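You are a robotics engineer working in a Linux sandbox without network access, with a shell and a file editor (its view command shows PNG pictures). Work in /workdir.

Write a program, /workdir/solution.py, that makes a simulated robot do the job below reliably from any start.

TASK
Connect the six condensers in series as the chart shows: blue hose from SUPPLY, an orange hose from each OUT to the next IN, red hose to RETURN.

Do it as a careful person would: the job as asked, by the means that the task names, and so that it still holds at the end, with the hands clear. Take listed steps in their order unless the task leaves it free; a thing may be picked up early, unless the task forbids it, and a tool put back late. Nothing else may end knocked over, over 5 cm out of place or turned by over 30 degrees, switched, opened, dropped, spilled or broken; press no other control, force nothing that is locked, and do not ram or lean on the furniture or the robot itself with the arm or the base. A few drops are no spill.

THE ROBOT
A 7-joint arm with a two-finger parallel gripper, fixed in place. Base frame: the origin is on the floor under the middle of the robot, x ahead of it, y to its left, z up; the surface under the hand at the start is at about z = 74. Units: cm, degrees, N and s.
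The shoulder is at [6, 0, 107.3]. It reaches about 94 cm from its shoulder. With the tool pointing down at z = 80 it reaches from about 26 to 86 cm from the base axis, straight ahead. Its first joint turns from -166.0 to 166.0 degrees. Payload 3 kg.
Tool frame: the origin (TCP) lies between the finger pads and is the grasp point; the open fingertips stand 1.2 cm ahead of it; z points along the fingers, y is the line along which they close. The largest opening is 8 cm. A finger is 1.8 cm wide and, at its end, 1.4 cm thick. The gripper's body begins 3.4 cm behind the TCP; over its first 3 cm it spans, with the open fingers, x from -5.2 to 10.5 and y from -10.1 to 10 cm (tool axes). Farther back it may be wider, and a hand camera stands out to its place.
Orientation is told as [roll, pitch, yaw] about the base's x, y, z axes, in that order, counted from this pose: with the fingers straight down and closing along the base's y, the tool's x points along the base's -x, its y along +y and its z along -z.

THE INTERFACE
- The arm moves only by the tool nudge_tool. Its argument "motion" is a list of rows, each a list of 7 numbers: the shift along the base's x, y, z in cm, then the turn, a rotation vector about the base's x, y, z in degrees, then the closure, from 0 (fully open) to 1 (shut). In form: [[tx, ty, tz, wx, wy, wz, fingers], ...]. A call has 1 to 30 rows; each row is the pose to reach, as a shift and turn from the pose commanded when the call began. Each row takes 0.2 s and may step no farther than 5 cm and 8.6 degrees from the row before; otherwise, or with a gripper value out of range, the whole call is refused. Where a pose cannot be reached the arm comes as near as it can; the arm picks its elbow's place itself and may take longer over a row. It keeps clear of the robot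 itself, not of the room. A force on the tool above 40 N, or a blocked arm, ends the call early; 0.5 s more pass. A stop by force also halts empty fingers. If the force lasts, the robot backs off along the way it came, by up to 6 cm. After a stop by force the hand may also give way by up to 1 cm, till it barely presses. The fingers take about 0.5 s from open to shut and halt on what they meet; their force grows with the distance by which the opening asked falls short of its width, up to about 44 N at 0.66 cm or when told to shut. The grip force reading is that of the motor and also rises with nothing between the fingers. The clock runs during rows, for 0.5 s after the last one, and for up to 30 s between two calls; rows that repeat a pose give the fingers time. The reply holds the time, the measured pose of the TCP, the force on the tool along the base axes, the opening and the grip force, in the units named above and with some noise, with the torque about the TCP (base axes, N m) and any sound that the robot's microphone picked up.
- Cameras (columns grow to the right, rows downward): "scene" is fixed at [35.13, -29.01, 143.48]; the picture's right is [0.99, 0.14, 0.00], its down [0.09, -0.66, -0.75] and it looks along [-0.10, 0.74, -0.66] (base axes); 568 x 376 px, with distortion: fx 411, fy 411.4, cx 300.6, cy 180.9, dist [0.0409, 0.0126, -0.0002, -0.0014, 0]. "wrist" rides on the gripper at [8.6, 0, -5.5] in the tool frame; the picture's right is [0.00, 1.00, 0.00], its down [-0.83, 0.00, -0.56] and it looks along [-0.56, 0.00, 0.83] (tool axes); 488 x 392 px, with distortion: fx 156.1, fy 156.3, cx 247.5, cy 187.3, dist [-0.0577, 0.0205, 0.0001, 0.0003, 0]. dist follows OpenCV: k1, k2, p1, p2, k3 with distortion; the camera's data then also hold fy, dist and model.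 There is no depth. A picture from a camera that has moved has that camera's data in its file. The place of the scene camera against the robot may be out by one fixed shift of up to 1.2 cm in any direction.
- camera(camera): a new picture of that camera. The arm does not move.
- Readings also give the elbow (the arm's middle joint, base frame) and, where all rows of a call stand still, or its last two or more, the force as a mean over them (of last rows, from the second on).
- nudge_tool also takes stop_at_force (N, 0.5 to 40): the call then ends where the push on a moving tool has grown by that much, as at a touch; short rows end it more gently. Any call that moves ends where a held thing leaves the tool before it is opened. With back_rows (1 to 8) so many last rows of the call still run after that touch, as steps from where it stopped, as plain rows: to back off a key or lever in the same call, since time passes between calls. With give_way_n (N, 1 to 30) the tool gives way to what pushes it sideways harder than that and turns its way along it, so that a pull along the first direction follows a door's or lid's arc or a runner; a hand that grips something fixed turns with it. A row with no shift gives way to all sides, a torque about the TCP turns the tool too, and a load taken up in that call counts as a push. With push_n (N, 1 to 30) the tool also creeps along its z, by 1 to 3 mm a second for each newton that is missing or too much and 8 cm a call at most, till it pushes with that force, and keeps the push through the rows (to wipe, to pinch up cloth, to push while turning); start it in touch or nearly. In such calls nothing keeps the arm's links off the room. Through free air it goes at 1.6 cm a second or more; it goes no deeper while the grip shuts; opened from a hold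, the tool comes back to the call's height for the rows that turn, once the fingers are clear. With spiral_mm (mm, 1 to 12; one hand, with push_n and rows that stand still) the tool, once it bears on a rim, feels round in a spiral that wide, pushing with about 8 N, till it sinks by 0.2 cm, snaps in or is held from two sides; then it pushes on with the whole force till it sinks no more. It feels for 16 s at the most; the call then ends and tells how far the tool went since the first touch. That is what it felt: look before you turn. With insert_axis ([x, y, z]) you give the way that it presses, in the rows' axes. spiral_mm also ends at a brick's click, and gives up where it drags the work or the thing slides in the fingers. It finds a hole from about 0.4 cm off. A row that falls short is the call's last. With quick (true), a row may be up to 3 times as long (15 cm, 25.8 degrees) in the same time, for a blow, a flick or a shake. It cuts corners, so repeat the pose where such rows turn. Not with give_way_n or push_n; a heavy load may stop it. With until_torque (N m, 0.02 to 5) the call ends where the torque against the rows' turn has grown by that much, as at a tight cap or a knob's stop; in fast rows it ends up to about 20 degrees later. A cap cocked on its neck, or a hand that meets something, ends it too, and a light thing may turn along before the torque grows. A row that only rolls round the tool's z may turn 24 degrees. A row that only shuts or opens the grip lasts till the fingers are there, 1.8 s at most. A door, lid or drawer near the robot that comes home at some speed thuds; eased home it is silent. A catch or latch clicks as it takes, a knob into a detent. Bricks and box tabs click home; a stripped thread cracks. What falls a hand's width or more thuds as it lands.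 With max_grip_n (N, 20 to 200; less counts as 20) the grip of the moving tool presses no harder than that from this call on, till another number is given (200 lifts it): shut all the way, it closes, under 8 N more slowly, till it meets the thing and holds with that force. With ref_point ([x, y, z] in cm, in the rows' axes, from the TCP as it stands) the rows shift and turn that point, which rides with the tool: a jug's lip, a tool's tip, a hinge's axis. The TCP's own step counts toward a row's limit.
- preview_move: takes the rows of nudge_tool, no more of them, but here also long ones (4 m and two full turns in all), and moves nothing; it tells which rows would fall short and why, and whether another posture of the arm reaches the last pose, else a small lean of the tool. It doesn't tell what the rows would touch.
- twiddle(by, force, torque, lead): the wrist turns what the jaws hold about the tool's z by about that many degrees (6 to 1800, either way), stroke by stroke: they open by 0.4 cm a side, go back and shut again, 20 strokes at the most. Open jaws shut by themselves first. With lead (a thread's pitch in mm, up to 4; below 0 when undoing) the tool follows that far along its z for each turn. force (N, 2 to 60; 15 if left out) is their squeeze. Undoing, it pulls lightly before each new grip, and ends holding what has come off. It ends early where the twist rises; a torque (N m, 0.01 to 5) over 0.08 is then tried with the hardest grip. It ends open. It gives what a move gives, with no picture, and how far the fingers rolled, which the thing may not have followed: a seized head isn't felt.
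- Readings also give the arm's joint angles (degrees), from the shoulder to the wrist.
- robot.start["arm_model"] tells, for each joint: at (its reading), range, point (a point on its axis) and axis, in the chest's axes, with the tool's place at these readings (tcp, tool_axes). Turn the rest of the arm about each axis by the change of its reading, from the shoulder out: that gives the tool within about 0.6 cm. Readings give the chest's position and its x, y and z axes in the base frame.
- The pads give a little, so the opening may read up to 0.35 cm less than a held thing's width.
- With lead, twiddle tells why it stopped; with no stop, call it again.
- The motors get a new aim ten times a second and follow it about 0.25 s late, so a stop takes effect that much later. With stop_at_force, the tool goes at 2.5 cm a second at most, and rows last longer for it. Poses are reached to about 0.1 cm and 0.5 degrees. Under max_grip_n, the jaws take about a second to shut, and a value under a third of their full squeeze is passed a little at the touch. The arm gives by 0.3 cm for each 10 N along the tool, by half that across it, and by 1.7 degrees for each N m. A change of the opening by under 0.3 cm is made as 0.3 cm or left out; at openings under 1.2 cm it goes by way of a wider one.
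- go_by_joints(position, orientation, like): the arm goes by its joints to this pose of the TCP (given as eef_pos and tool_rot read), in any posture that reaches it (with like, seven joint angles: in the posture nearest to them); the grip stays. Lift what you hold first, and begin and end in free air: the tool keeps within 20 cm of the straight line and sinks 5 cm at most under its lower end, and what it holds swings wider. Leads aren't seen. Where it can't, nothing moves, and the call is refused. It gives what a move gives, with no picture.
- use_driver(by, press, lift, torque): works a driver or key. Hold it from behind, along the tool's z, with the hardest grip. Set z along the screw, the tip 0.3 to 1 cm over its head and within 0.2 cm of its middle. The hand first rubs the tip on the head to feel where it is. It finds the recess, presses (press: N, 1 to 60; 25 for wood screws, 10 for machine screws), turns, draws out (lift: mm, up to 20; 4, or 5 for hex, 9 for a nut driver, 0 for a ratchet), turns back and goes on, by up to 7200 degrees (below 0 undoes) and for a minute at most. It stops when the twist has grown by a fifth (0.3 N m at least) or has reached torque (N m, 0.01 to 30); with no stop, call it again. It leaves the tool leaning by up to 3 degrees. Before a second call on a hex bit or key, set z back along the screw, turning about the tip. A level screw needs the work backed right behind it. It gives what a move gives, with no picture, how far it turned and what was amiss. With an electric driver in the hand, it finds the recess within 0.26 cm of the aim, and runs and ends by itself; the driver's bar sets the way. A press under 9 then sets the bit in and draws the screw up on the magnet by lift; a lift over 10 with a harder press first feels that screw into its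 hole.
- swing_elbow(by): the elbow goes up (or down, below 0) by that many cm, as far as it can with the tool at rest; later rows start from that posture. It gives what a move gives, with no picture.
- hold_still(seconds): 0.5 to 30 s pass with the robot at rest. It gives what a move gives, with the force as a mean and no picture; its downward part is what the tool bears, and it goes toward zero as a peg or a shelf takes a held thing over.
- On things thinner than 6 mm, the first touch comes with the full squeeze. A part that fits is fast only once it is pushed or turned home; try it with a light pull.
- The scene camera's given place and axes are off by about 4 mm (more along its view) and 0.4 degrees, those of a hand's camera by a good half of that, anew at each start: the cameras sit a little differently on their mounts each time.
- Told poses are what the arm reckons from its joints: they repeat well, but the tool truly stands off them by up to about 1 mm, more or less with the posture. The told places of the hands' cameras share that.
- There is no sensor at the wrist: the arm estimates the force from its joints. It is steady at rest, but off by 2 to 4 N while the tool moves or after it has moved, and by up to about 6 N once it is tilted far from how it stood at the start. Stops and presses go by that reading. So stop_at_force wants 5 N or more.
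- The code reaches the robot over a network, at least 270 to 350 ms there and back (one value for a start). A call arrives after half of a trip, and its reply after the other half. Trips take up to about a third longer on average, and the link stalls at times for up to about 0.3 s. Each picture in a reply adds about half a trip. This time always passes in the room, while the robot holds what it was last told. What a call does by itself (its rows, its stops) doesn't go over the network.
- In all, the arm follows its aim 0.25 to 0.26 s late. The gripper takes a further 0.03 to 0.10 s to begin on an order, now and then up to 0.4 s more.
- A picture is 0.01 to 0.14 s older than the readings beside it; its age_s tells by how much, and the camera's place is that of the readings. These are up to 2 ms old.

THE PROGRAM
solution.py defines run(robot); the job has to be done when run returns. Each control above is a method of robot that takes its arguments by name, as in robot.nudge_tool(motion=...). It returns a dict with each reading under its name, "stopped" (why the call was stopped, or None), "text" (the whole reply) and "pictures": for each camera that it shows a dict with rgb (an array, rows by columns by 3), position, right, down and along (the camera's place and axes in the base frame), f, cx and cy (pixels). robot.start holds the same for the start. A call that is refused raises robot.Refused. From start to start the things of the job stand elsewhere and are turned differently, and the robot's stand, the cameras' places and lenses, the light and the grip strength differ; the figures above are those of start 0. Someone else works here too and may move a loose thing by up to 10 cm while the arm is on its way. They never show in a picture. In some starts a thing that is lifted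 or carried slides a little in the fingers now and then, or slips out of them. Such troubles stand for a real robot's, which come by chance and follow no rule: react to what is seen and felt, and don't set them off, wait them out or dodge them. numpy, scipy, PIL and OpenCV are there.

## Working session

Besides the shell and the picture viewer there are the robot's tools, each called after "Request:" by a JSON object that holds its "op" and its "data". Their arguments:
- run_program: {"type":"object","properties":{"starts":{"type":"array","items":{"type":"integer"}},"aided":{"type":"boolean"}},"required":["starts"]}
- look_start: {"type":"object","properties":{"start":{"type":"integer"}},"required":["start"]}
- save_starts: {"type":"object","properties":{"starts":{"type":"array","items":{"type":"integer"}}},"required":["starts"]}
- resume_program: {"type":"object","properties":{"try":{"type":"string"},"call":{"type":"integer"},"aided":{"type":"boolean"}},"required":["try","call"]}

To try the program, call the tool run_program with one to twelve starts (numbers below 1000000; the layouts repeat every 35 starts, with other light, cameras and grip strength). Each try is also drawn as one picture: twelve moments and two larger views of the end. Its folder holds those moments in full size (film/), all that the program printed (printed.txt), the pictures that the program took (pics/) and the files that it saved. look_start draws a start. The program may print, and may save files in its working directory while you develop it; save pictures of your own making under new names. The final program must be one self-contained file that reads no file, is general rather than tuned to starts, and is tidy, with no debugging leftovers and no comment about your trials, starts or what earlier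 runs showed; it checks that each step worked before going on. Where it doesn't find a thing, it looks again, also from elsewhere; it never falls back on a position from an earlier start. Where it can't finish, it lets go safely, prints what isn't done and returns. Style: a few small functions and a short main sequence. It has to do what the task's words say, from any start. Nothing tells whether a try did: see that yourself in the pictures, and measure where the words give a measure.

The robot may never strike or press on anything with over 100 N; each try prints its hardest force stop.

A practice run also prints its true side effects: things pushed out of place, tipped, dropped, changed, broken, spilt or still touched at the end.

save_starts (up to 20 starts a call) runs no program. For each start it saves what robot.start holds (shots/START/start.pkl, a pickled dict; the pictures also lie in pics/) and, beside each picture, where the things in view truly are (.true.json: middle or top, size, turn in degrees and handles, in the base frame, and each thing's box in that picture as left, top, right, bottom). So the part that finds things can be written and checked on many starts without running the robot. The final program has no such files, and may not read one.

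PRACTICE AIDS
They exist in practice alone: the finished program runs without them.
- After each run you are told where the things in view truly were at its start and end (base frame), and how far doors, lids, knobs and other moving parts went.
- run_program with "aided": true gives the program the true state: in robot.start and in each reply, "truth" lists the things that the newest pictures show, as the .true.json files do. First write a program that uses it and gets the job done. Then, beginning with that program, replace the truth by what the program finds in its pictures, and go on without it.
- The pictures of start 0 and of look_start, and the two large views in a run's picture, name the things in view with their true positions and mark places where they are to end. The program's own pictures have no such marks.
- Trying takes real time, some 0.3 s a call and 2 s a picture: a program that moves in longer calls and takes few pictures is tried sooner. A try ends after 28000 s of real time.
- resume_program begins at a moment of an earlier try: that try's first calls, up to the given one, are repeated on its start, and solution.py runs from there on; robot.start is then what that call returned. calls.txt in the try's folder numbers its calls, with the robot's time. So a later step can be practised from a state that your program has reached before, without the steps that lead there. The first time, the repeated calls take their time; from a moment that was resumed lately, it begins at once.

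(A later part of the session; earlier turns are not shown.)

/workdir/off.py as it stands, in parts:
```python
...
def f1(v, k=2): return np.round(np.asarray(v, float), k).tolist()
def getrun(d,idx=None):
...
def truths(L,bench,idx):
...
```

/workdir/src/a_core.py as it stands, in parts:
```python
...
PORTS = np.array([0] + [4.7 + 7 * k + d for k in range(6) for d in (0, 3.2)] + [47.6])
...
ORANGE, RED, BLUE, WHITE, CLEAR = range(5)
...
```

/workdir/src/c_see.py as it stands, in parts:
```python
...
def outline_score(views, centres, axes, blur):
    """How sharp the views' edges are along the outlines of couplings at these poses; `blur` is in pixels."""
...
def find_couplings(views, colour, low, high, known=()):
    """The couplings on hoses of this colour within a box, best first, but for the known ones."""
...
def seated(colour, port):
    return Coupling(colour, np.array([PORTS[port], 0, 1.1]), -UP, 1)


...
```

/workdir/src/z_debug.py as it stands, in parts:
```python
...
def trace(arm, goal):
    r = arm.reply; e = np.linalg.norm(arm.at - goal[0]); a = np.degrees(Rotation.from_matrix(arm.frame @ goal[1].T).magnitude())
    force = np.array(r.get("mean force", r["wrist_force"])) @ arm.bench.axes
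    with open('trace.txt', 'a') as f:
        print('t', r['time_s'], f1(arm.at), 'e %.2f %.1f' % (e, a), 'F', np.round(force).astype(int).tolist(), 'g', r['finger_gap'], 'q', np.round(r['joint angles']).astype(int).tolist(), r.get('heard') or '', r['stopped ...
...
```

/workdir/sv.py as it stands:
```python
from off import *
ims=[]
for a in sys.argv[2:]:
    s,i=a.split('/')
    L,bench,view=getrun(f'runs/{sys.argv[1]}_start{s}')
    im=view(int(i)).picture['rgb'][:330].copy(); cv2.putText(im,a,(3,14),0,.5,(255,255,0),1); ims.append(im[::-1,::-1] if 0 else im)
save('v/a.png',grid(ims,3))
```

Request:
{"op": "run_program", "data": {"starts": [0,2,4,8,9,13], "aided": true}}

```text
start 0: the program ran to its end; ended at 250 s after 113 calls; force stops 0; side effects: none; picture: runs/015_start0/film.png
truly, at the start (base frame, cm): blue hose middle [23.0, 48.5, 74.4]; hose coupling middle [15.0, 46.8, 74.6], turned -29.0 degrees; hose coupling middle [18.8, 44.6, 74.6], turned -29.0 degrees; orange hose middle [10.7, 61.5, 74.4]; hose coupling middle [2.4, 63.6, 74.6], turned -52.0 degrees; hose coupling middle [5.2, 60.1, 74.6], turned -51.0 degrees; orange hose middle [15.9, 55.0, 75.7]; hose coupling middle [9.1, 53.0, 74.7], turned -38.0 degrees; hose coupling middle [12.4, 50.3, 74.7], turned -42.0 degrees; orange hose middle [34.9, 26.7, 74.4]; hose coupling middle [30.3, 19.1, 74.6], turned -18.0 degrees; hose coupling middle [32.2, 18.0, 74.6], turned -29.0 degrees; orange hose middle [29.6, 45.9, 78.6]; hose coupling middle [24.3, 41.1, 74.7], turned -33.0 degrees; hose coupling middle [28.1, 38.8, 74.6], turned -33.0 degrees; orange hose middle [48.7, 16.4, 74.4]
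truly, at the end (base frame, cm): blue hose middle [20.2, 60.3, 85.6]; hose coupling middle [16.2, 65.0, 79.8], turned -54.0 degrees; hose coupling middle [18.0, 60.8, 80.7], turned -51.0 degrees; orange hose middle [10.7, 61.5, 74.4]; hose coupling middle [2.4, 63.6, 74.7], turned -52.0 degrees; hose coupling middle [5.1, 60.1, 74.7], turned -51.0 degrees; orange hose middle [15.9, 55.0, 75.7]; hose coupling middle [9.1, 53.0, 74.6], turned -38.0 degrees; hose coupling middle [12.4, 50.3, 74.7], turned -43.0 degrees; orange hose middle [34.9, 26.7, 74.4]; hose coupling middle [30.3, 19.1, 74.6], turned -18.0 degrees; hose coupling middle [32.2, 18.0, 74.6], turned -29.0 degrees; orange hose middle [29.9, 45.6, 78.5]; hose coupling middle [24.4, 41.1, 74.7], turned -34.0 degrees; hose coupling middle [28.0, 38.6, 74.7], turned -35.0 degrees; orange hose middle [48.7, 16.4, 74.4]
plugged 1

start 2: the program ran to its end; ended at 291 s after 130 calls; force stops 0; side effects: none; picture: runs/015_start2/film.png
truly, at the start (base frame, cm): blue hose middle [63.6, 31.2, 77.5]; hose coupling middle [57.0, 35.6, 74.7], turned -104.0 degrees; hose coupling middle [55.8, 31.5, 74.7], turned -106.0 degrees; orange hose middle [55.9, 49.8, 74.4]; hose coupling middle [47.2, 52.9, 74.6], turned -96.0 degrees; hose coupling middle [46.7, 48.6, 74.6], turned -96.0 degrees; orange hose middle [52.0, 35.9, 74.4]; hose coupling middle [44.0, 33.9, 74.6], turned -81.0 degrees; hose coupling middle [44.8, 29.6, 74.6], turned -80.0 degrees; orange hose middle [58.8, 7.5, 74.4]; hose coupling middle [49.9, 9.4, 74.6], turned -73.0 degrees; hose coupling middle [51.1, 5.2, 74.6], turned -73.0 degrees; orange hose middle [63.9, 26.9, 78.1]; hose coupling middle [56.5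, 26.2, 74.6], turned -72.0 degrees; hose coupling middle [57.9, 22.0, 74.6], turned -72.0 degrees; orange hose middle [53.8, 0.1, 74.4]
truly, at the end (base frame, cm): blue hose middle [69.8, 50.7, 85.3]; hose coupling middle [69.5, 46.0, 79.8], turned -155.0 degrees; orange hose middle [55.9, 49.8, 74.4]; hose coupling middle [47.2, 52.9, 74.6], turned -96.0 degrees; hose coupling middle [46.7, 48.6, 74.6], turned -96.0 degrees; orange hose middle [51.9, 35.7, 74.4]; hose coupling middle [44.2, 33.2, 74.7], turned -77.0 degrees; hose coupling middle [44.7, 29.6, 74.7], turned -81.0 degrees; orange hose middle [58.8, 7.5, 74.4]; hose coupling middle [49.9, 9.4, 74.6], turned -73.0 degrees; hose coupling middle [51.1, 5.2, 74.6], turned -73.0 degrees; orange hose middle [62.7, 28.9, 77.2]; hose coupling middle [55.5, 26.3, 74.8], turned -55.0 degrees; hose coupling middle [57.9, 22.1, 74.8], turned -55.0 degrees; orange hose middle [53.8, 0.1, 74.4]; hose coupling middle [44.6, 0.7, 74.6], turned -80.0 degrees
plugged 1

start 4: the program ran to its end; ended at 574 s after 257 calls; force stops 0; side effects: none; picture: runs/015_start4/film.png
truly, at the start (base frame, cm): blue hose middle [58.3, 14.6, 74.4]; hose coupling middle [49.1, 15.5, 74.6], turned -81.0 degrees; hose coupling middle [49.8, 11.2, 74.6], turned -82.0 degrees; orange hose middle [69.4, 21.9, 76.7]; hose coupling middle [66.6, 30.2, 74.6], turned -127.0 degrees; hose coupling middle [64.1, 27.0, 74.7], turned -128.0 degrees; orange hose middle [59.2, 25.6, 74.4]; hose coupling middle [50.6, 29.9, 74.6], turned -89.0 degrees; hose coupling middle [50.7, 25.5, 74.6], turned -89.0 degrees; orange hose middle [68.6, -15.5, 74.7]; hose coupling middle [64.6, -10.3, 74.6], turned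 -106.0 degrees; hose coupling middle [63.4, -14.6, 74.6], turned -106.0 degrees; orange hose middle [68.5, 6.7, 76.4]; hose coupling middle [61.6, 8.3, 74.6], turned -84.0 degrees; hose coupling middle [62.0, 3.8, 74.7], turned -84.0 degrees; orange hose middle [64.1, -27.3, 74.4]
truly, at the end (base frame, cm): blue hose middle [74.8, 22.7, 88.8]; hose coupling middle [74.2, 25.1, 79.8], turned -98.0 degrees; hose coupling middle [74.3, 20.4, 79.8], turned -99.0 degrees; orange hose middle [60.3, -17.9, 75.7]; hose coupling middle [53.1, -12.5, 75.2], turned 15.0 degrees; hose coupling middle [56.4, -11.1, 75.0], turned 24.0 degrees; orange hose middle [60.1, 17.8, 74.9]; hose coupling middle [67.8, 13.2, 74.7], turned -146.0 degrees; hose coupling middle [67.8, 15.7, 74.7], turned -112.0 degrees; orange hose middle [67.9, -16.3, 74.7]; hose coupling middle [64.7, -10.5, 74.7], turned -114.0 degrees; hose coupling middle [62.3, -15.7, 74.7], turned -102.0 degrees; orange hose middle [67.5, -4.3, 75.7]; hose coupling middle [62.3, 1.0, 74.8], turned -101.0 degrees; hose coupling middle [61.6, -0.3, 74.8], turned -151.0 degrees; orange hose middle [64.1, -27.3, 74.4]
plugged 3

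start 8: the program ran to its end; ended at 825 s after 349 calls; force stops 0; side effects: none; picture: runs/015_start8/film.png
truly, at the start (base frame, cm): blue hose middle [68.5, 23.7, 74.4]; hose coupling middle [59.5, 25.5, 74.6], turned -87.0 degrees; hose coupling middle [59.7, 21.1, 74.6], turned -87.0 degrees; orange hose middle [64.4, 37.1, 74.4]; hose coupling middle [57.6, 42.0, 74.6], turned -127.0 degrees; hose coupling middle [54.9, 38.5, 74.6], turned -127.0 degrees; orange hose middle [72.7, 31.1, 75.8]; hose coupling middle [69.3, 33.5, 74.6], turned -102.0 degrees; hose coupling middle [68.3, 29.3, 74.6], turned -102.0 degrees; orange hose middle [71.8, -2.7, 74.4]; hose coupling middle [65.7, 1.0, 74.6], turned -102.0 degrees; hose coupling middle [64.8, -3.2, 74.6], turned -103.0 degrees; orange hose middle [71.1, 13.3, 76.5]; hose coupling middle [62.8, 16.5, 74.6], turned -94.0 degrees; hose coupling middle [62.5, 12.1, 74.6], turned -94.0 degrees; orange hose middle [72.2, -14.4, 74.7]
truly, at the end (base frame, cm): blue hose middle [79.6, 32.9, 88.8]; hose coupling middle [79.4, 35.3, 79.8], turned -96.0 degrees; hose coupling middle [79.3, 30.6, 79.8], turned -107.0 degrees; orange hose middle [80.1, 28.0, 88.2]; hose coupling middle [79.3, 27.5, 79.9], turned -102.0 degrees; hose coupling middle [79.2, 23.6, 79.8], turned -101.0 degrees; orange hose middle [72.7, 31.1, 75.8]; hose coupling middle [69.3, 33.5, 74.6], turned -102.0 degrees; hose coupling middle [68.3, 29.3, 74.7], turned -101.0 degrees; orange hose middle [71.8, -2.7, 74.4]; hose coupling middle [65.7, 1.0, 74.6], turned -102.0 degrees; hose coupling middle [64.8, -3.2, 74.6], turned -103.0 degrees; orange hose middle [76.3, 18.9, 88.5]; hose coupling middle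 [79.2, 20.4, 79.8], turned -101.0 degrees; hose coupling middle [78.0, 15.2, 80.8], turned -112.0 degrees; orange hose middle [72.2, -14.4, 74.7]
plugged 5

start 9: the program ran to its end; ended at 559 s after 253 calls; force stops 1, the hardest at 40 N; side effects: none; picture: runs/015_start9/film.png
truly, at the start (base frame, cm): blue hose middle [32.1, 56.4, 74.4]; hose coupling middle [23.8, 52.4, 74.6], turned -50.0 degrees; hose coupling middle [26.6, 49.0, 74.6], turned -50.0 degrees; orange hose middle [18.6, 69.0, 74.4]; hose coupling middle [10.2, 65.2, 74.6], turned -52.0 degrees; hose coupling middle [12.9, 61.7, 74.6], turned -52.0 degrees; orange hose middle [29.9, 64.5, 74.4]; hose coupling middle [27.3, 65.4, 74.7], turned -82.0 degrees; hose coupling middle [27.9, 61.0, 74.6], turned -81.0 degrees; orange hose middle [52.0, 39.4, 74.4]; hose coupling middle [43.9, 35.6, 74.6], turned -53.0 degrees; hose coupling middle [46.5, 32.1, 74.6], turned -53.0 degrees; orange hose middle [41.2, 56.8, 78.0]; hose coupling middle [38.0, 50.6, 74.7], turned -19.0 degrees; hose coupling middle [42.0, 49.1, 74.6], turned -21.0 degrees; orange hose middle [62.2, 32.1, 74.4]
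truly, at the end (base frame, cm): blue hose middle [35.6, 69.8, 89.2]; hose coupling middle [34.1, 69.7, 79.9], turned -19.0 degrees; hose coupling middle [37.2, 69.3, 80.8], turned -19.0 degrees; orange hose middle [18.6, 69.0, 74.4]; hose coupling middle [10.2, 65.2, 74.6], turned -52.0 degrees; hose coupling middle [12.9, 61.7, 74.6], turned -52.0 degrees; orange hose middle [29.8, 64.3, 74.4]; hose coupling middle [27.3, 65.4, 74.7], turned -85.0 degrees; hose coupling middle [27.7, 60.8, 74.7], turned -81.0 degrees; orange hose middle [52.0, 39.4, 74.4]; hose coupling middle [43.9, 35.6, 74.6], turned -53.0 degrees; hose coupling middle [46.5, 32.1, 74.6], turned -53.0 degrees; orange hose middle [33.4, 63.8, 84.4]; hose coupling middle [36.4, 67.6, 79.9], turned -49.0 degrees; hose coupling middle [36.3, 61.5, 75.9], turned -67.0 degrees; orange hose middle [62.2, 32.1, 74.4]
plugged 3

start 13: the program ran to its end; ended at 374 s after 171 calls; force stops 0; side effects: none; picture: runs/015_start13/film.png
truly, at the start (base frame, cm): blue hose middle [30.7, 57.8, 74.4]; hose coupling middle [24.1, 56.2, 74.6], turned -38.0 degrees; hose coupling middle [27.3, 53.5, 74.6], turned -39.0 degrees; orange hose middle [16.2, 65.6, 74.4]; hose coupling middle [7.6, 62.1, 74.6], turned -54.0 degrees; hose coupling middle [10.2, 58.6, 74.6], turned -54.0 degrees; orange hose middle [21.8, 55.4, 74.4]; hose coupling middle [17.5, 48.9, 74.6], turned -43.0 degrees; hose coupling middle [20.7, 45.9, 74.6], turned -42.0 degrees; orange hose middle [51.5, 32.0, 74.4]; hose coupling middle [42.3, 31.3, 74.6], turned -71.0 degrees; hose coupling middle [43.7, 27.1, 74.6], turned -72.0 degrees; orange hose middle [36.6, 51.9, 75.5]; hose coupling middle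 [33.9, 50.0, 74.8], turned -23.0 degrees; hose coupling middle [37.8, 48.4, 74.6], turned -21.0 degrees; orange hose middle [59.0, 33.8, 77.6]
truly, at the end (base frame, cm): blue hose middle [28.5, 66.9, 79.6]; hose coupling middle [27.2, 71.8, 79.5], turned -32.0 degrees; hose coupling middle [30.6, 72.2, 77.2], turned -25.0 degrees; orange hose middle [16.2, 65.6, 74.4]; hose coupling middle [7.6, 62.1, 74.6], turned -54.0 degrees; hose coupling middle [10.2, 58.6, 74.6], turned -54.0 degrees; orange hose middle [21.8, 55.4, 74.4]; hose coupling middle [17.5, 48.9, 74.7], turned -43.0 degrees; hose coupling middle [20.7, 45.9, 74.7], turned -42.0 degrees; orange hose middle [51.5, 32.0, 74.4]; hose coupling middle [42.3, 31.3, 74.6], turned -71.0 degrees; hose coupling middle [43.7, 27.1, 74.6], turned -72.0 degrees; orange hose middle [37.1, 48.2, 75.5]; hose coupling middle [37.1, 45.0, 74.8], turned 32.0 degrees; hose coupling middle [40.7, 47.1, 74.7], turned 31.0 degrees; orange hose middle [59.0, 33.8, 77.6]
plugged 1
```

```bash
cd /workdir && cat > ev.sh <<'E'
# usage: ev.sh run start [from to]  - events only
sed -e 's/ q \[[^]]*\]//; s/, /,/g; s/np.float64//g' runs/$1_start$2/trace.txt | awk -v a=${3:-0} -v b=${4:-99999} '/^t /{t=$2} /^# pic/{p=$3; next} t>=a&&t<=b&&(/^#/||/stopped|snap|thud/){if($1=="#")$1="p"p; print}' | grep -v "${SKIP:-found\|pair\|calib\|manifold\|free place\|changed by as much\| touch\| held\| ports}" | cut -c1-${W:-150} | uniq
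E
SKIP='calib\|manifold\|changed by' sh ev.sh 015 0 130 200 | head -60
```

```text
p17 seat 0 [-0.04,0.06,-0.08] [-0.02,-0.05,-1.0] 0.65
p17 seat 1 [0.11,-0.06,0.02] [0.04,-0.04,-1.0] 0.37
p17 seat 2 [0.09,-0.21,2.41] [0.04,0.14,-0.99] 0.39
p17 found 2 [4.2,-1.7,2.0] [-0.0,-0.3,-1.0] 0.74
p17 found 2 [4.2,-1.8,1.9] [-0.2,0.6,0.8] 0.63
p17 found 2 [5.4,-5.3,1.8] [0.5,-0.9,0.1] 0.52
p17 found 2 [0.1,-0.3,1.2] [0.1,-0.4,-0.9] 0.64
p17 found 2 [4.2,-2.0,1.9] [0.0,-0.5,-0.9] 0.71
p17 found 2 [6.3,-3.4,0.4] [0.7,-0.6,-0.3] 0.49
p17 found 2 [2.9,-5.1,3.2] [-0.1,-0.2,-1.0] 0.53
p17 found 2 [4.8,-4.4,1.8] [0.6,0.3,-0.8] 0.5
p17 found 2 [5.4,-3.6,0.2] [0.4,-0.9,0.2] 0.47
p17 found 2 [6.6,-2.6,0.1] [0.9,-0.1,-0.5] 0.46
p17 found 2 [4.8,-4.5,1.8] [0.5,0.3,-0.8] 0.51
p17 found 2 [3.1,-4.5,3.0] [0.0,0.0,-1.0] 0.54
p17 found 2 [0.5,6.1,-1.5] [-0.1,-0.3,-0.9] 0.47
p17 found 2 [0.1,-0.3,0.9] [-0.3,0.9,0.3] 0.54
p17 found 2 [5.0,-5.7,1.9] [0.8,-0.5,-0.3] 0.46
p17 found 2 [4.3,-4.2,2.1] [-0.7,-0.2,0.7] 0.46
p17 found 2 [4.3,-2.2,2.0] [-0.2,0.9,0.4] 0.55
p17 found 2 [5.7,-3.9,0.2] [0.6,-0.6,-0.5] 0.46
p17 found 2 [4.2,-7.7,3.1] [0.5,-0.9,0.1] 0.47
p17 found 2 [6.3,-3.6,0.5] [0.8,-0.6,-0.3] 0.47
p17 found 2 [5.4,-5.3,1.8] [0.5,-0.9,0.1] 0.51
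p17 pair [4.2,-1.7,2.0] [3.1,-4.4,2.9] -0.57
p20 seat 0 [-0.0,-0.02,-0.04] [0.02,-0.04,-1.0] 0.65
p20 seat 1 [0.11,-0.07,0.19] [0.07,-0.16,-0.99] 0.38
p20 seat 2 [0.06,-0.36,1.4] [0.04,0.03,-1.0] 0.36
p20 found 2 [4.2,-1.7,2.0] [-0.0,-0.3,-1.0] 0.75
p20 found 2 [4.2,-1.8,1.8] [-0.2,0.7,0.7] 0.64
p20 found 2 [0.1,-0.4,0.9] [-0.3,0.9,0.3] 0.56
p20 found 2 [3.0,-4.9,3.0] [-0.0,-0.1,-1.0] 0.56
p20 found 2 [4.2,-1.9,2.1] [0.0,-0.4,-0.9] 0.73
p20 found 2 [6.3,-3.5,0.5] [0.8,-0.5,-0.3] 0.49
p20 found 2 [5.0,-5.4,1.7] [0.8,-0.4,-0.4] 0.47
p20 found 2 [6.5,-9.4,4.8] [-0.3,-0.7,0.6] 0.52
p20 found 2 [6.2,-3.5,0.5] [0.8,-0.5,-0.4] 0.49
p20 found 2 [5.8,-5.0,1.3] [0.6,-0.8,-0.1] 0.47
p20 found 2 [5.8,-4.9,1.4] [0.6,-0.8,0.0] 0.48
p20 found 2 [4.2,-1.8,1.8] [-0.1,0.4,0.9] 0.63
p20 found 2 [0.0,-0.1,1.2] [0.0,-0.3,-1.0] 0.65
p20 found 2 [5.0,-5.5,1.8] [0.8,-0.4,-0.4] 0.47
p20 found 2 [5.3,-6.4,3.0] [-0.2,-0.6,0.8] 0.5
p20 found 2 [5.3,-6.2,2.9] [-0.3,-0.6,0.8] 0.49
p20 found 2 [6.4,-3.3,0.4] [0.8,-0.4,-0.4] 0.48
p20 found 2 [0.5,6.0,-1.4] [-0.0,-0.3,-0.9] 0.45
p20 found 2 [4.8,-4.5,1.9] [0.6,0.3,-0.8] 0.47
p20 found 2 [4.4,-7.7,3.0] [0.6,-0.8,0.1] 0.46
p20 found 2 [5.5,-6.7,3.2] [-0.3,-0.6,0.7] 0.49
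p20 pair [4.2,-1.7,2.0] [3.1,-4.3,2.9] -0.55
p23 seat 0 [-0.04,0.04,-0.09] [0.03,-0.05,-1.0] 0.66
p23 seat 1 [-0.22,-0.77,0.66] [0.27,0.02,-0.96] 0.44
p23 seat 2 [0.11,-0.18,2.38] [0.03,0.14,-0.99] 0.39
p23 found 2 [4.2,-1.7,1.9] [-0.0,-0.3,-1.0] 0.75
p23 found 2 [4.1,-1.6,1.9] [-0.0,0.4,0.9] 0.67
p23 found 2 [0.0,-0.2,0.8] [-0.3,0.9,0.3] 0.56
p23 found 2 [3.1,-4.6,3.0] [0.0,-0.0,-1.0] 0.55
p23 found 2 [6.2,-3.8,0.5] [0.8,-0.5,-0.3] 0.46
p23 found 2 [5.5,-5.1,1.6] [0.5,-0.9,0.1] 0.5
p23 found 2 [4.2,-1.8,1.9] [0.0,-0.4,-0.9] 0.73
```

```bash
cd /workdir && for s in 2 4 13; do echo == $s; SKIP='found\|pair\|calib\|manifold\|free place\|changed by\|touch\|held\|ports\|seat\|^p[0-9]* t ' W=125 sh ev.sh 015 $s | uniq -f1; done
```

```text
== 2
p6 LINK 0
p12 choices [(2.35,False,[11.0,-12.0,-4.0])] leaning 0
p12 drag 0.42 [14.87,-13.23,-4.1] 0.67 [7.35,-18.13,-3.5]
p18 choices [(1.3,True,[8.0,-18.0,-4.0])] leaning 0
p18 grasp 0.27 [7.52,-17.9,-2.82] [0.29,-0.39,-0.88] [0.23,0.33,-0.92] 2.6 True
p19 close [7.84,-18.22,-3.83] [0.17,-0.94,-0.29] -> [7.82,-18.21,-3.88] [0.18,-0.95,-0.27] [7.74,-18.38,-3.64] 0.82
p20 in hand [-0.25,0.0,1.19] [0.75,0.0,0.67] -> [-0.35,0.11,1.28] 51.41 -0.0
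p20 poke [0,0,0] [-0.02,-0.04,-0.26]
p20 push 1.3 [-0.02,-0.05,-0.51]
t 186.7 [-0.14,-1.3,1.58] e 0.10 0.0 F [2,-1,18] g 1.17 snap 
p20 push 1.85 [-0.03,-0.0,-0.97]
== 4
p6 LINK 0
p12 choices [(0.63,True,[9.0,-25.0,-4.0])] leaning 1
p12 drag 0.34 [-5.03,-7.45,-4.08] 0.6 [37.5,-22.01,-3.48]
p18 choices [(0.59,True,[9.0,-25.0,-4.0])] leaning 0
p18 grasp 0.22 [9.1,-24.48,-3.18] [0.09,-0.68,-0.73] [0.0,-0.02,-1.0] 2.6 True
p19 close [9.19,-25.15,-4.06] [0.13,-0.99,0.02] -> [9.18,-25.14,-4.07] [0.13,-0.99,0.01] [9.17,-25.17,-3.85] 0.77
p20 in hand [-0.04,-0.0,1.1] [0.74,-0.0,0.67] -> [-0.1,0.11,1.03] 47.32 -0.1
p20 poke [0,0,0] [0.04,0.02,-0.25]
p20 push 1.3 [0.01,0.01,-0.49]
t 191.3 [-0.08,-0.86,1.65] e 0.06 0.2 F [1,-3,17] g 1.15 snap 
p20 push 1.85 [0.01,0.06,-1.0]
p23 grasp 4.06 [4.1,-0.64,2.64] [-0.02,0.69,-0.72] [-0.07,1.0,-0.01] 2.6 False
p24 close [4.11,-0.36,1.99] [0.04,-0.0,-1.0] -> [4.1,-0.44,2.05] [0.03,0.01,-1.0] [4.07,-0.15,2.08] 0.85
p25 in hand [0.28,0.0,0.61] [0.69,0.0,0.72] -> [0.22,0.14,0.66] 43.16 -0.1
p25 poke [0,0,0] [-0.0,0.03,-0.26]
p25 push 1.3 [-0.01,0.04,-0.52]
t 237.2 [4.81,-0.34,1.71] e 0.14 0.2 F [0,-4,20] g 1.19 snap 
p25 push 1.85 [-0.01,-0.0,-0.94]
p25 LINK 2
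p31 choices [(2.58,True,[36.0,-18.0,-4.0]),(3.78,False,[47.0,-18.0,-4.0]),(1.68,False,[-5.0,-23.0,-4.0]),(3.82,False,[24.0,-1
p31 drag 0.38 [-5.09,-23.38,-4.12] 0.76 [0.0,-21.98,-3.52]
p37 choices [(2.27,True,[36.0,-18.0,-4.0]),(3.78,False,[47.0,-18.0,-4.0]),(3.97,False,[24.0,-12.0,-4.0]),(0.37,True,[-1.0,-22
p37 grasp 0.4 [-0.77,-20.92,-3.24] [-0.03,-0.71,-0.71] [-0.0,-0.05,-1.0] 2.0 True
p38 close [-0.79,-21.61,-4.1] [-0.04,-1.0,0.05] -> [-0.81,-21.57,-4.08] [-0.06,-1.0,0.02] [-0.83,-21.57,-3.86] 0.85
p39 in hand [-0.11,-0.0,1.06] [0.74,-0.0,0.67] -> [-0.09,0.12,0.88] 48.81 -0.1
p39 poke [0,0,0] [-0.02,0.02,-0.04]
p39 poke [0,-0.3,0] [-0.02,-0.24,-0.27]
p39 push 1.3 [-0.02,-0.26,-0.54]
t 380.2 [7.84,-1.0,1.61] e 0.13 0.3 F [-4,2,20] g 1.15 snap 
p39 push 1.85 [-0.03,-0.22,-0.97]
p42 grasp 4.12 [9.27,-4.08,7.82] [-0.24,0.44,-0.87] [0.32,0.82,-0.47] 2.6 False
p43 close [8.95,-3.97,7.2] [-0.64,-0.18,-0.75] -> [8.87,-3.76,7.21] [-0.59,-0.28,-0.75] [9.3,-3.98,7.33] 0.45
p46 grasp 5.89 [8.36,0.72,7.66] [0.86,0.46,-0.24] [0.32,0.67,-0.67] 2.6 False
p47 close [9.06,0.88,7.71] [0.92,-0.06,0.38] -> [9.22,0.66,7.79] [0.93,-0.1,0.36] [8.53,0.88,7.74] 0.33
p50 grasp 6.35 [9.24,-0.3,6.59] [0.72,0.69,0.05] [0.47,0.71,-0.51] 2.6 False
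p51 close [9.76,0.04,6.95] [0.58,0.19,0.79] -> [9.71,0.17,6.95] [0.47,0.43,0.77] [10.21,0.5,7.16] 0.48
p54 grasp 6.05 [7.89,-2.32,3.3] [-0.31,-0.28,-0.91] [-0.22,0.38,-0.9] 2.6 True
p55 close [7.55,-2.57,2.28] [-0.22,-0.92,-0.33] -> [7.96,-2.31,1.79] [0.02,-1.0,-0.03] [8.01,-2.68,2.37] 0.36
p58 grasp 1.88 [7.79,-1.45,2.29] [-0.24,-0.05,-0.97] [-0.21,0.68,-0.7] 2.6 False
p59 close [7.65,-1.73,1.66] [-0.13,-0.73,-0.67] -> [8.02,-0.87,1.18] [0.04,-0.68,-0.74] [8.13,-1.69,1.74] 0.65
p60 in hand [0.17,0.0,0.93] [0.7,0.0,0.71] -> [0.12,0.07,0.04] 3.95 -0.7
t 532.5 [5.65,-6.99,9.99] e 0.05 0.4 F [-1,1,1] g 1.33 thud 
p66 grasp 1.08 [22.19,-12.99,-0.22] [-0.7,-0.52,-0.49] [-0.41,-0.16,-0.9] 2.6 False
p67 close [21.66,-13.47,-0.23] [-0.63,-0.67,0.41] -> [22.17,-12.91,-0.97] [-0.69,-0.48,0.54] [22.33,-13.3,-0.23] 0.26
== 13
p6 LINK 0
p12 choices [(2.32,False,[10.0,-12.0,-4.0])] leaning 0
p12 drag 0.42 [14.12,-11.64,-4.11] 0.66 [23.54,-21.09,-3.51]
p18 choices [(1.29,True,[14.0,-14.0,-4.0])] leaning 0
p18 grasp 0.72 [14.67,-13.96,-3.2] [-0.42,-0.41,-0.81] [0.0,0.0,-1.0] 2.6 True
p19 close [14.21,-14.41,-4.1] [-0.71,-0.7,-0.0] -> [14.22,-14.47,-4.09] [-0.71,-0.7,0.03] [14.19,-14.55,-3.93] 0.79
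p20 in hand [0.03,0.0,1.11] [0.81,0.0,0.58] -> [0.07,-0.15,1.06] 55.5 -0.1
p20 poke [0,0,0] [0.0,0.04,-0.1]
p20 poke [0,-0.3,0] [-0.02,-0.23,-0.31]
p20 push 1.3 [-0.04,-0.22,-0.61]
t 193.8 [-0.32,-1.0,1.64] e 0.15 0.3 F [5,0,19] g 1.15 snap 
p20 push 1.85 [-0.01,-0.18,-1.02]
p29 grasp 0.66 [11.69,-9.48,5.0] [-0.7,-0.32,-0.64] [-0.19,-0.19,-0.96] 2.6 False
p30 close [11.03,-9.73,4.87] [-0.92,-0.29,0.24] -> [11.04,-9.65,4.83] [-0.95,-0.23,0.21] [11.0,-10.75,4.98] 0.12
p36 grasp 4.11 [3.45,-3.07,1.85] [0.05,0.06,-1.0] [-0.06,0.76,-0.65] 2.6 False
p37 close [3.52,-3.28,1.18] [0.12,-0.64,-0.76] -> [3.52,-3.28,1.18] [0.11,-0.62,-0.77] [3.24,-2.93,1.25] 0.42
p40 grasp 4.42 [0.01,-0.86,2.02] [-0.24,0.03,-0.97] [-0.21,0.69,-0.69] 2.6 False
p41 close [-0.13,-1.13,1.37] [-0.13,-0.72,-0.68] -> [0.19,-0.86,1.23] [0.15,-0.62,-0.77] [0.11,-1.04,1.48] 0.65
p42 in hand [0.32,-0.0,0.64] [0.75,-0.0,0.67] -> [0.24,-0.05,0.05] 79.83 -0.5
p45 grasp 4.75 [3.76,-4.95,3.42] [-0.52,-0.49,-0.7] [-0.31,0.03,-0.95] 2.6 False
p46 close [3.37,-5.51,3.21] [-0.45,-0.88,0.12] -> [3.28,-5.39,3.14] [-0.46,-0.88,0.11] [3.26,-5.38,3.26] 0.43
```

```bash
cd /workdir && for s in 8 9; do echo == $s; SKIP='found\|pair\|calib\|manifold\|free place\|changed by\|touch\|held\|ports\|seat\|push\|choices' W=105 sh ev.sh 015 $s | uniq -f1 | grep -v '^t .*snap *$'; done; python3 sv.py 015 2/21 2/22 2/23 4/40 4/41 4/42 13/21 13/22 13/23
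```

```text
== 8
p6 LINK 0
p12 grasp 0.22 [10.07,-18.98,-3.23] [0.04,-0.67,-0.74] [0.0,-0.01,-1.0] 2.6 True
p13 close [10.12,-19.64,-4.12] [0.07,-1.0,0.01] -> [10.09,-19.6,-4.19] [0.06,-1.0,0.01] [10.09,-19.64,-3.
p14 in hand [-0.09,-0.0,1.1] [0.74,0.0,0.67] -> [-0.12,0.06,1.35] 43.68 0.1
p14 poke [0,0,0] [-0.0,-0.03,-0.35]
p17 grasp 0.04 [4.03,-0.1,2.63] [-0.18,0.68,-0.71] [-0.26,0.97,0.01] 2.6 False
p18 close [3.95,0.18,1.98] [-0.0,0.01,-1.0] -> [3.97,0.07,2.04] [-0.0,0.05,-1.0] [3.93,0.22,2.05] 0.87
p19 in hand [0.25,-0.0,0.7] [0.7,0.0,0.72] -> [0.15,0.03,0.77] 45.53 -0.0
p19 poke [0,0,0] [-0.01,0.03,-0.22]
p19 LINK 2
p25 grasp 0.16 [-5.96,-21.26,-3.18] [-0.41,-0.56,-0.71] [0.01,0.03,-1.0] 2.6 True
p26 close [-6.33,-21.77,-4.08] [-0.58,-0.81,-0.03] -> [-6.32,-21.78,-4.09] [-0.59,-0.81,-0.05] [-6.36,-21
p27 in hand [-0.07,-0.0,1.02] [0.69,0.0,0.72] -> [-0.2,0.05,1.23] 45.38 0.1
p27 poke [0,0,0] [0.01,0.04,-0.23]
p30 grasp 2.08 [10.74,0.55,9.16] [0.73,0.64,0.24] [0.39,0.81,-0.44] 2.6 False
p31 close [11.27,0.85,9.52] [0.65,0.11,0.76] -> [11.0,0.86,9.52] [0.61,0.28,0.74] [11.2,0.9,9.63] 0.31
p34 grasp 3.67 [10.76,0.73,9.13] [0.77,0.62,0.12] [0.49,0.77,-0.41] 2.6 False
p35 close [11.33,0.96,9.51] [0.64,0.0,0.77] -> [10.74,1.22,9.51] [0.56,0.33,0.76] [11.39,1.99,9.45] 0.31
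p38 grasp 1.39 [8.08,-1.63,2.58] [-0.42,-0.01,-0.91] [-0.45,0.65,-0.61] 2.6 True
p39 close [7.59,-1.52,1.6] [-0.13,-0.73,-0.67] -> [7.59,-1.54,1.61] [-0.13,-0.73,-0.67] [7.45,-1.18,1.7] 
p42 grasp 1.13 [7.91,-1.69,2.49] [-0.39,-0.01,-0.92] [-0.46,0.68,-0.57] 2.6 False
p43 close [7.57,-1.73,1.68] [-0.11,-0.68,-0.73] -> [7.57,-1.65,1.76] [-0.09,-0.69,-0.72] [7.46,-1.4,1.85]
p52 grasp 0.09 [6.97,-4.51,0.42] [-0.18,0.52,-0.83] [0.09,0.97,-0.25] 2.6 False
p53 close [6.8,-4.08,-0.33] [-0.33,-0.21,-0.92] -> [6.82,-4.13,-0.29] [-0.33,-0.18,-0.93] [6.74,-4.71,-0.
p54 in hand [-0.18,-0.0,0.99] [0.7,0.0,0.72] -> [-0.06,0.03,0.87] 42.34 -0.1
p54 poke [0,0,0] [-0.09,0.04,-0.05]
p54 poke [0,-0.3,0] [-0.04,-0.24,-0.25]
p54 LINK 4
p60 drag 1.13 [19.07,-16.21,-4.12] 0.75 [11.65,-20.0,-3.23]
p66 grasp 0.41 [11.8,-19.12,-3.22] [-0.05,-0.7,-0.71] [-0.01,-0.1,-1.0] 2.6 True
p67 close [11.75,-19.85,-4.05] [-0.06,-0.99,0.1] -> [11.77,-19.82,-4.05] [-0.08,-0.99,0.08] [11.76,-19.84
p68 in hand [0.14,0.0,0.98] [0.78,-0.0,0.63] -> [-0.28,0.06,1.38] 48.43 -0.0
p68 poke [0,0,0] [0.08,-0.01,0.1]
p68 poke [0,-0.3,0] [-0.06,-0.23,0.08]
p68 poke [0,0.3,0] [0.02,0.36,-0.18]
p71 grasp 6.07 [18.09,-0.74,9.31] [-0.99,-0.04,-0.16] [-0.74,0.35,-0.57] 2.6 False
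p72 close [17.43,-0.99,9.48] [-0.66,-0.54,0.52] -> [17.5,-1.25,9.52] [-0.49,-0.73,0.47] [17.45,-1.21,9.48
p78 grasp 5.58 [18.46,-1.38,9.47] [-0.97,-0.05,-0.23] [-0.6,0.29,-0.74] 2.6 False
p79 close [17.77,-1.55,9.56] [-0.78,-0.4,0.48] -> [17.48,-1.19,9.51] [-0.82,-0.41,0.4] [17.48,-1.15,9.61]
p88 grasp 4.11 [7.3,-11.7,0.62] [0.18,0.05,-0.98] [-0.2,0.68,-0.71] 2.6 False
p89 close [7.54,-11.89,-0.02] [0.45,-0.58,-0.68] -> [7.63,-11.76,0.31] [0.26,-0.83,-0.5] [6.95,-12.66,-0.
p92 grasp 6.16 [17.34,-6.63,10.16] [0.97,0.06,0.25] [0.87,0.34,-0.35] 2.6 False
p93 close [17.9,-6.74,10.59] [0.46,-0.32,0.83] -> [17.89,-6.72,10.58] [0.45,-0.36,0.82] [17.62,-6.42,10.5
== 9
p6 LINK 0
p12 grasp 0.22 [8.87,-18.96,-3.24] [-0.08,-0.66,-0.74] [-0.0,-0.0,-1.0] 2.6 True
p13 close [8.78,-19.61,-4.13] [-0.13,-0.99,0.0] -> [8.78,-19.57,-4.17] [-0.14,-0.99,0.01] [8.77,-19.63,-3
p14 in hand [-0.12,0.0,1.12] [0.74,-0.0,0.67] -> [-0.21,-0.14,1.21] 45.61 -0.1
p14 poke [0,0,0] [0.04,0.06,-0.26]
p17 grasp 2.03 [-0.89,-1.61,2.15] [0.35,0.01,-0.94] [0.5,0.67,-0.55] 2.4 True
p18 close [-0.15,-1.57,1.27] [0.0,-0.64,-0.77] -> [-0.33,-0.49,0.97] [-0.15,-0.36,-0.92] [-0.84,-1.38,1.3
p19 in hand [0.27,-0.0,0.77] [0.7,-0.0,0.72] -> [-0.43,-0.09,0.87] 27.01 -0.3
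p19 poke [0,0,0] [-0.0,-0.02,-0.21]
p19 LINK 2
p25 drag 0.12 [20.31,-11.29,-4.06] 0.67 [16.49,-16.44,-3.47]
p31 drag 0.14 [19.51,-15.19,-3.99] 0.71 [13.46,-17.91,-3.4]
p37 grasp 0.5 [15.59,-16.47,-3.23] [0.39,-0.58,-0.72] [0.11,-0.1,-0.99] 2.6 True
p38 close [16.03,-17.11,-4.03] [0.51,-0.85,0.14] -> [16.03,-17.13,-4.01] [0.52,-0.84,0.15] [16.03,-17.16,
p39 in hand [-0.03,0.0,1.15] [0.81,-0.0,0.58] -> [0.13,-0.08,0.62] 57.59 -0.4
p39 poke [0,0,0] [-0.04,0.07,-0.26]
t 382.2 [8.23,-0.83,1.57] e 2.62 0.3 F [3,0,0] g 2.87  stopped in row 3: the force on the tool passed its
p42 grasp 1.25 [12.54,-1.29,2.4] [-0.53,0.25,-0.81] [-0.62,0.75,-0.22] 2.4 False
p43 close [12.01,-1.52,1.86] [-0.13,-0.38,-0.91] -> [12.05,-1.35,1.77] [-0.15,-0.47,-0.87] [11.95,-1.12,1
p49 grasp 0.44 [5.95,-13.1,0.56] [0.09,0.71,-0.7] [0.28,0.95,-0.11] 2.6 False
p50 close [5.91,-12.86,-0.1] [-0.2,-0.05,-0.98] -> [5.91,-12.89,-0.04] [-0.2,-0.05,-0.98] [6.03,-12.43,0.
p53 grasp 1.29 [6.03,-13.01,0.44] [-0.12,0.66,-0.74] [0.02,1.0,-0.05] 2.6 False
p54 close [5.91,-12.76,-0.22] [-0.19,-0.05,-0.98] -> [5.92,-12.84,-0.02] [-0.18,-0.03,-0.98] [6.16,-12.73
p57 grasp 4.38 [7.78,-1.42,2.32] [-0.06,0.04,-1.0] [0.07,0.74,-0.67] 2.6 False
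p58 close [7.7,-1.64,1.65] [-0.15,-0.66,-0.74] -> [7.76,-1.58,1.7] [-0.01,-0.75,-0.66] [7.47,-0.82,1.65] 
p61 grasp 1.05 [8.05,-1.62,2.56] [-0.4,-0.07,-0.91] [-0.48,0.59,-0.65] 2.6 True
p62 close [7.58,-1.59,1.56] [-0.08,-0.77,-0.64] -> [7.58,-1.49,1.92] [-0.05,-0.86,-0.51] [7.4,-1.12,1.7] 
```

View /workdir/v/a.png

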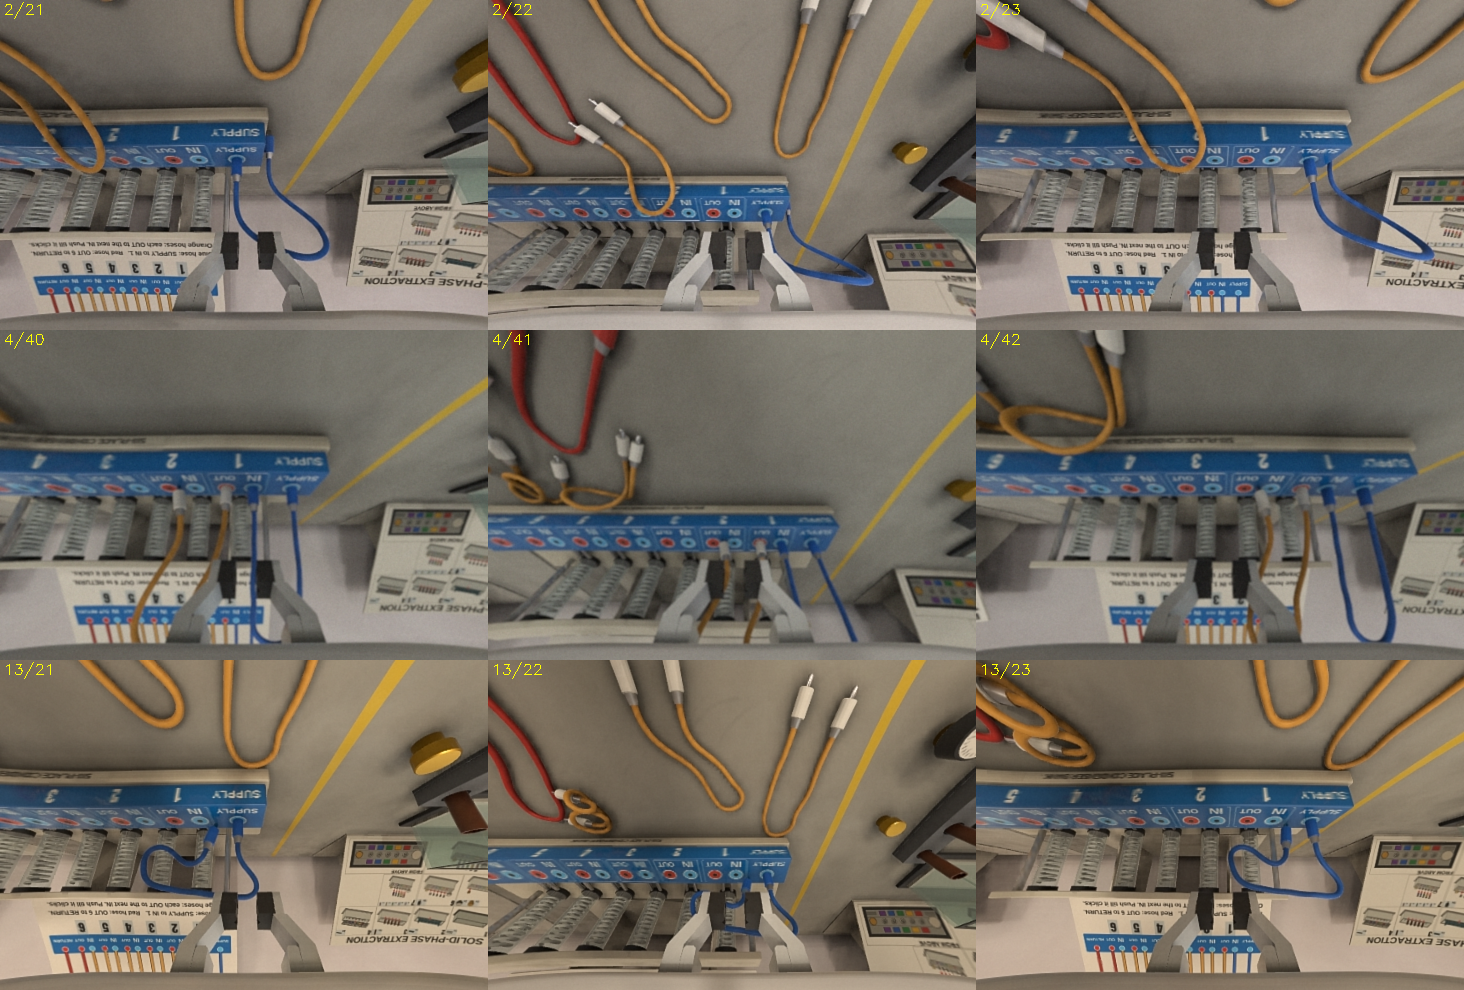

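```bash
cd /workdir && cat > ds2.py <<'E'
from off import *
def portsets(runs,nv=3):
    out=[]
    for d in sorted(sum([glob.glob(f'runs/{r}_start*') for r in runs],[])):
        L,bench,view=getrun(d); pic=None; last=None; lastT=None
        for line in open(d+'/trace.txt'):
            if line.startswith('# pic'): pic=int(line.split()[2])
            if line.startswith('# LINK'): link=int(line.split()[2])
            if line.startswith('# seat') and pic!=last:
                last=pic; idx=range(pic-nv+1,pic+1); T=truths(L,bench,idx)
                key=np.array(sorted(tuple(t[1]) for t in T if t[1][1]>-8 and abs(t[1][0]-PORTS[link])<12))
                if lastT is not None and key.shape==lastT.shape and abs(key-lastT).max()<0.8: continue
                lastT=key
                out.append(dict(name=d[5:]+'/%d'%pic,views=[view(i) for i in idx],T=T,link=link,colour=BLUE if link==0 else RED if link==12 else ORANGE))
    return out
E
cat > t9.py <<'E'
from ds2 import *
for d in portsets(['015']):
    col,link,V=d['colour'],d['link'],d['views']; u=PORTS[link+1]
    known=[seated(col,k) for k in range(link+1)]
    cs=find_couplings(V,col,[u-14,-14,-4.7],[u+14,7,10],known)
    T=[t for t in d['T'] if t[0]==['orange','red','blue'][col] and min(np.linalg.norm(t[1]-k.centre) for k in known)>.6 and t[1][1]>-14 and abs(t[1][0]-u)<14]
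    def es(c): return float(outline_score(V,c.centre[None],c.axis[None],0.8)[0])
    tr=[]
    for t in T:
        m=[c for c in cs if np.linalg.norm(c.centre-t[1])<.7]
        tr.append((f1(t[1],0),(f1(m[0].score),f1(es(m[0]))) if m else 'MISS'))
    fa=[(f1(c.score),f1(es(c))) for c in cs if min([np.linalg.norm(c.centre-t[1]) for t in d['T']])>=.7]
    print(d['name'][4:],link,'TRUE',tr,'FALSE',fa[:6])
E
python3 t9.py | sed 's/, /,/g; s/\.0,/,/g; s/\.0\]/]/g'
```

```text
start0/17 0 TRUE [([4,-2,2],(0.74,1.46))] FALSE [(0.54,1.14)]
start13/23 0 TRUE [([3,0,2],(0.64,1.25))] FALSE [(0.55,0.93),(0.54,1.04)]
start13/40 0 TRUE [([0,1,1],(0.6,1.17))] FALSE [(0.54,1.07),(0.54,1.09),(0.54,1.0)]
start13/45 0 TRUE [([1,2,1],'MISS'),([3,4,-2],'MISS')] FALSE [(0.6,0.88),(0.58,1.04),(0.57,1.04),(0.57,0.99),(0.56,1.08),(0.55,0.93)]
start2/23 0 TRUE [([-4,1,-3],(0.65,1.2))] FALSE []
start4/23 0 TRUE [([4,-0,2],(0.67,1.05))] FALSE [(0.57,0.89),(0.57,1.15),(0.55,0.93)]
start4/42 2 TRUE [([13,-1,2],(0.68,1.06)),([24,-12,-4],(0.71,1.78)),([25,-13,-4],'MISS')] FALSE [(0.72,1.74),(0.66,1.4),(0.64,1.38),(0.59,0.94),(0.58,1.11),(0.57,0.9)]
start4/58 2 TRUE [([13,-3,1],(0.81,1.41)),([24,-12,-4],'MISS'),([25,-13,-4],'MISS')] FALSE [(0.72,1.82),(0.66,1.43),(0.65,1.27),(0.59,0.94),(0.58,0.81),(0.53,0.77)]
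start4/63 2 TRUE [([12,-7,-4],(0.84,1.64)),([9,-7,-4],(0.71,1.49)),([24,-12,-4],'MISS'),([25,-13,-4],'MISS')] FALSE [(0.73,1.89),(0.66,1.69),(0.65,1.5),(0.63,1.27),(0.56,1.02)]
start8/17 0 TRUE [([4,-0,2],(0.66,0.89))] FALSE [(0.54,0.74),(0.54,0.81)]
start8/30 2 TRUE [([9,1,2],'MISS'),([2,-10,-4],(0.82,1.68)),([6,-11,-4],(0.81,1.51))] FALSE [(0.58,0.83),(0.54,1.06),(0.54,0.93),(0.54,0.98),(0.54,0.77),(0.53,0.76)]
start8/46 2 TRUE [([7,-4,-1],(0.78,1.37)),([2,-10,-4],(0.82,1.68)),([6,-11,-4],(0.79,1.52))] FALSE [(0.56,0.96),(0.55,1.2),(0.54,0.84),(0.54,0.85),(0.54,0.82)]
start8/71 4 TRUE [([6,-11,-4],(0.79,1.61)),([19,-2,2],(0.75,1.2))] FALSE [(0.65,1.2),(0.65,1.07),(0.63,1.07),(0.62,0.96),(0.62,1.03),(0.61,0.88)]
start9/17 0 TRUE [([4,-1,2],(0.67,1.01))] FALSE [(0.55,0.76),(0.55,0.92),(0.54,0.82),(0.53,0.82)]
start9/42 2 TRUE [([2,-8,-4],(0.88,1.9)),([6,-11,-4],(0.87,1.78)),([12,-2,2],(0.75,1.26))] FALSE [(0.73,1.39),(0.65,1.2),(0.63,1.22),(0.6,1.06),(0.58,1.12),(0.57,1.23)]
start9/46 2 TRUE [([11,4,-1],'MISS'),([2,-8,-4],(0.88,1.87)),([6,-11,-4],(0.88,1.75)),([11,3,-1],'MISS')] FALSE [(0.67,1.28),(0.67,1.39),(0.65,0.84),(0.62,0.82),(0.61,1.18),(0.6,1.05)]
start9/49 2 TRUE [([2,-8,-4],(0.87,1.84)),([6,-11,-4],(0.88,1.82)),([11,3,-1],'MISS')] FALSE [(0.71,0.92),(0.7,1.13),(0.69,1.19),(0.65,1.19),(0.64,1.12),(0.64,0.0)]
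start9/61 2 TRUE [([10,-1,6],'MISS'),([14,-6,4],'MISS'),([2,-8,-4],(0.88,1.88)),([6,-11,-4],(0.88,1.89)),([21,-1,5],'MISS')] FALSE [(0.67,1.36),(0.64,1.29),(0.64,1.25),(0.6,1.02),(0.59,0.95),(0.56,0.94)]
```

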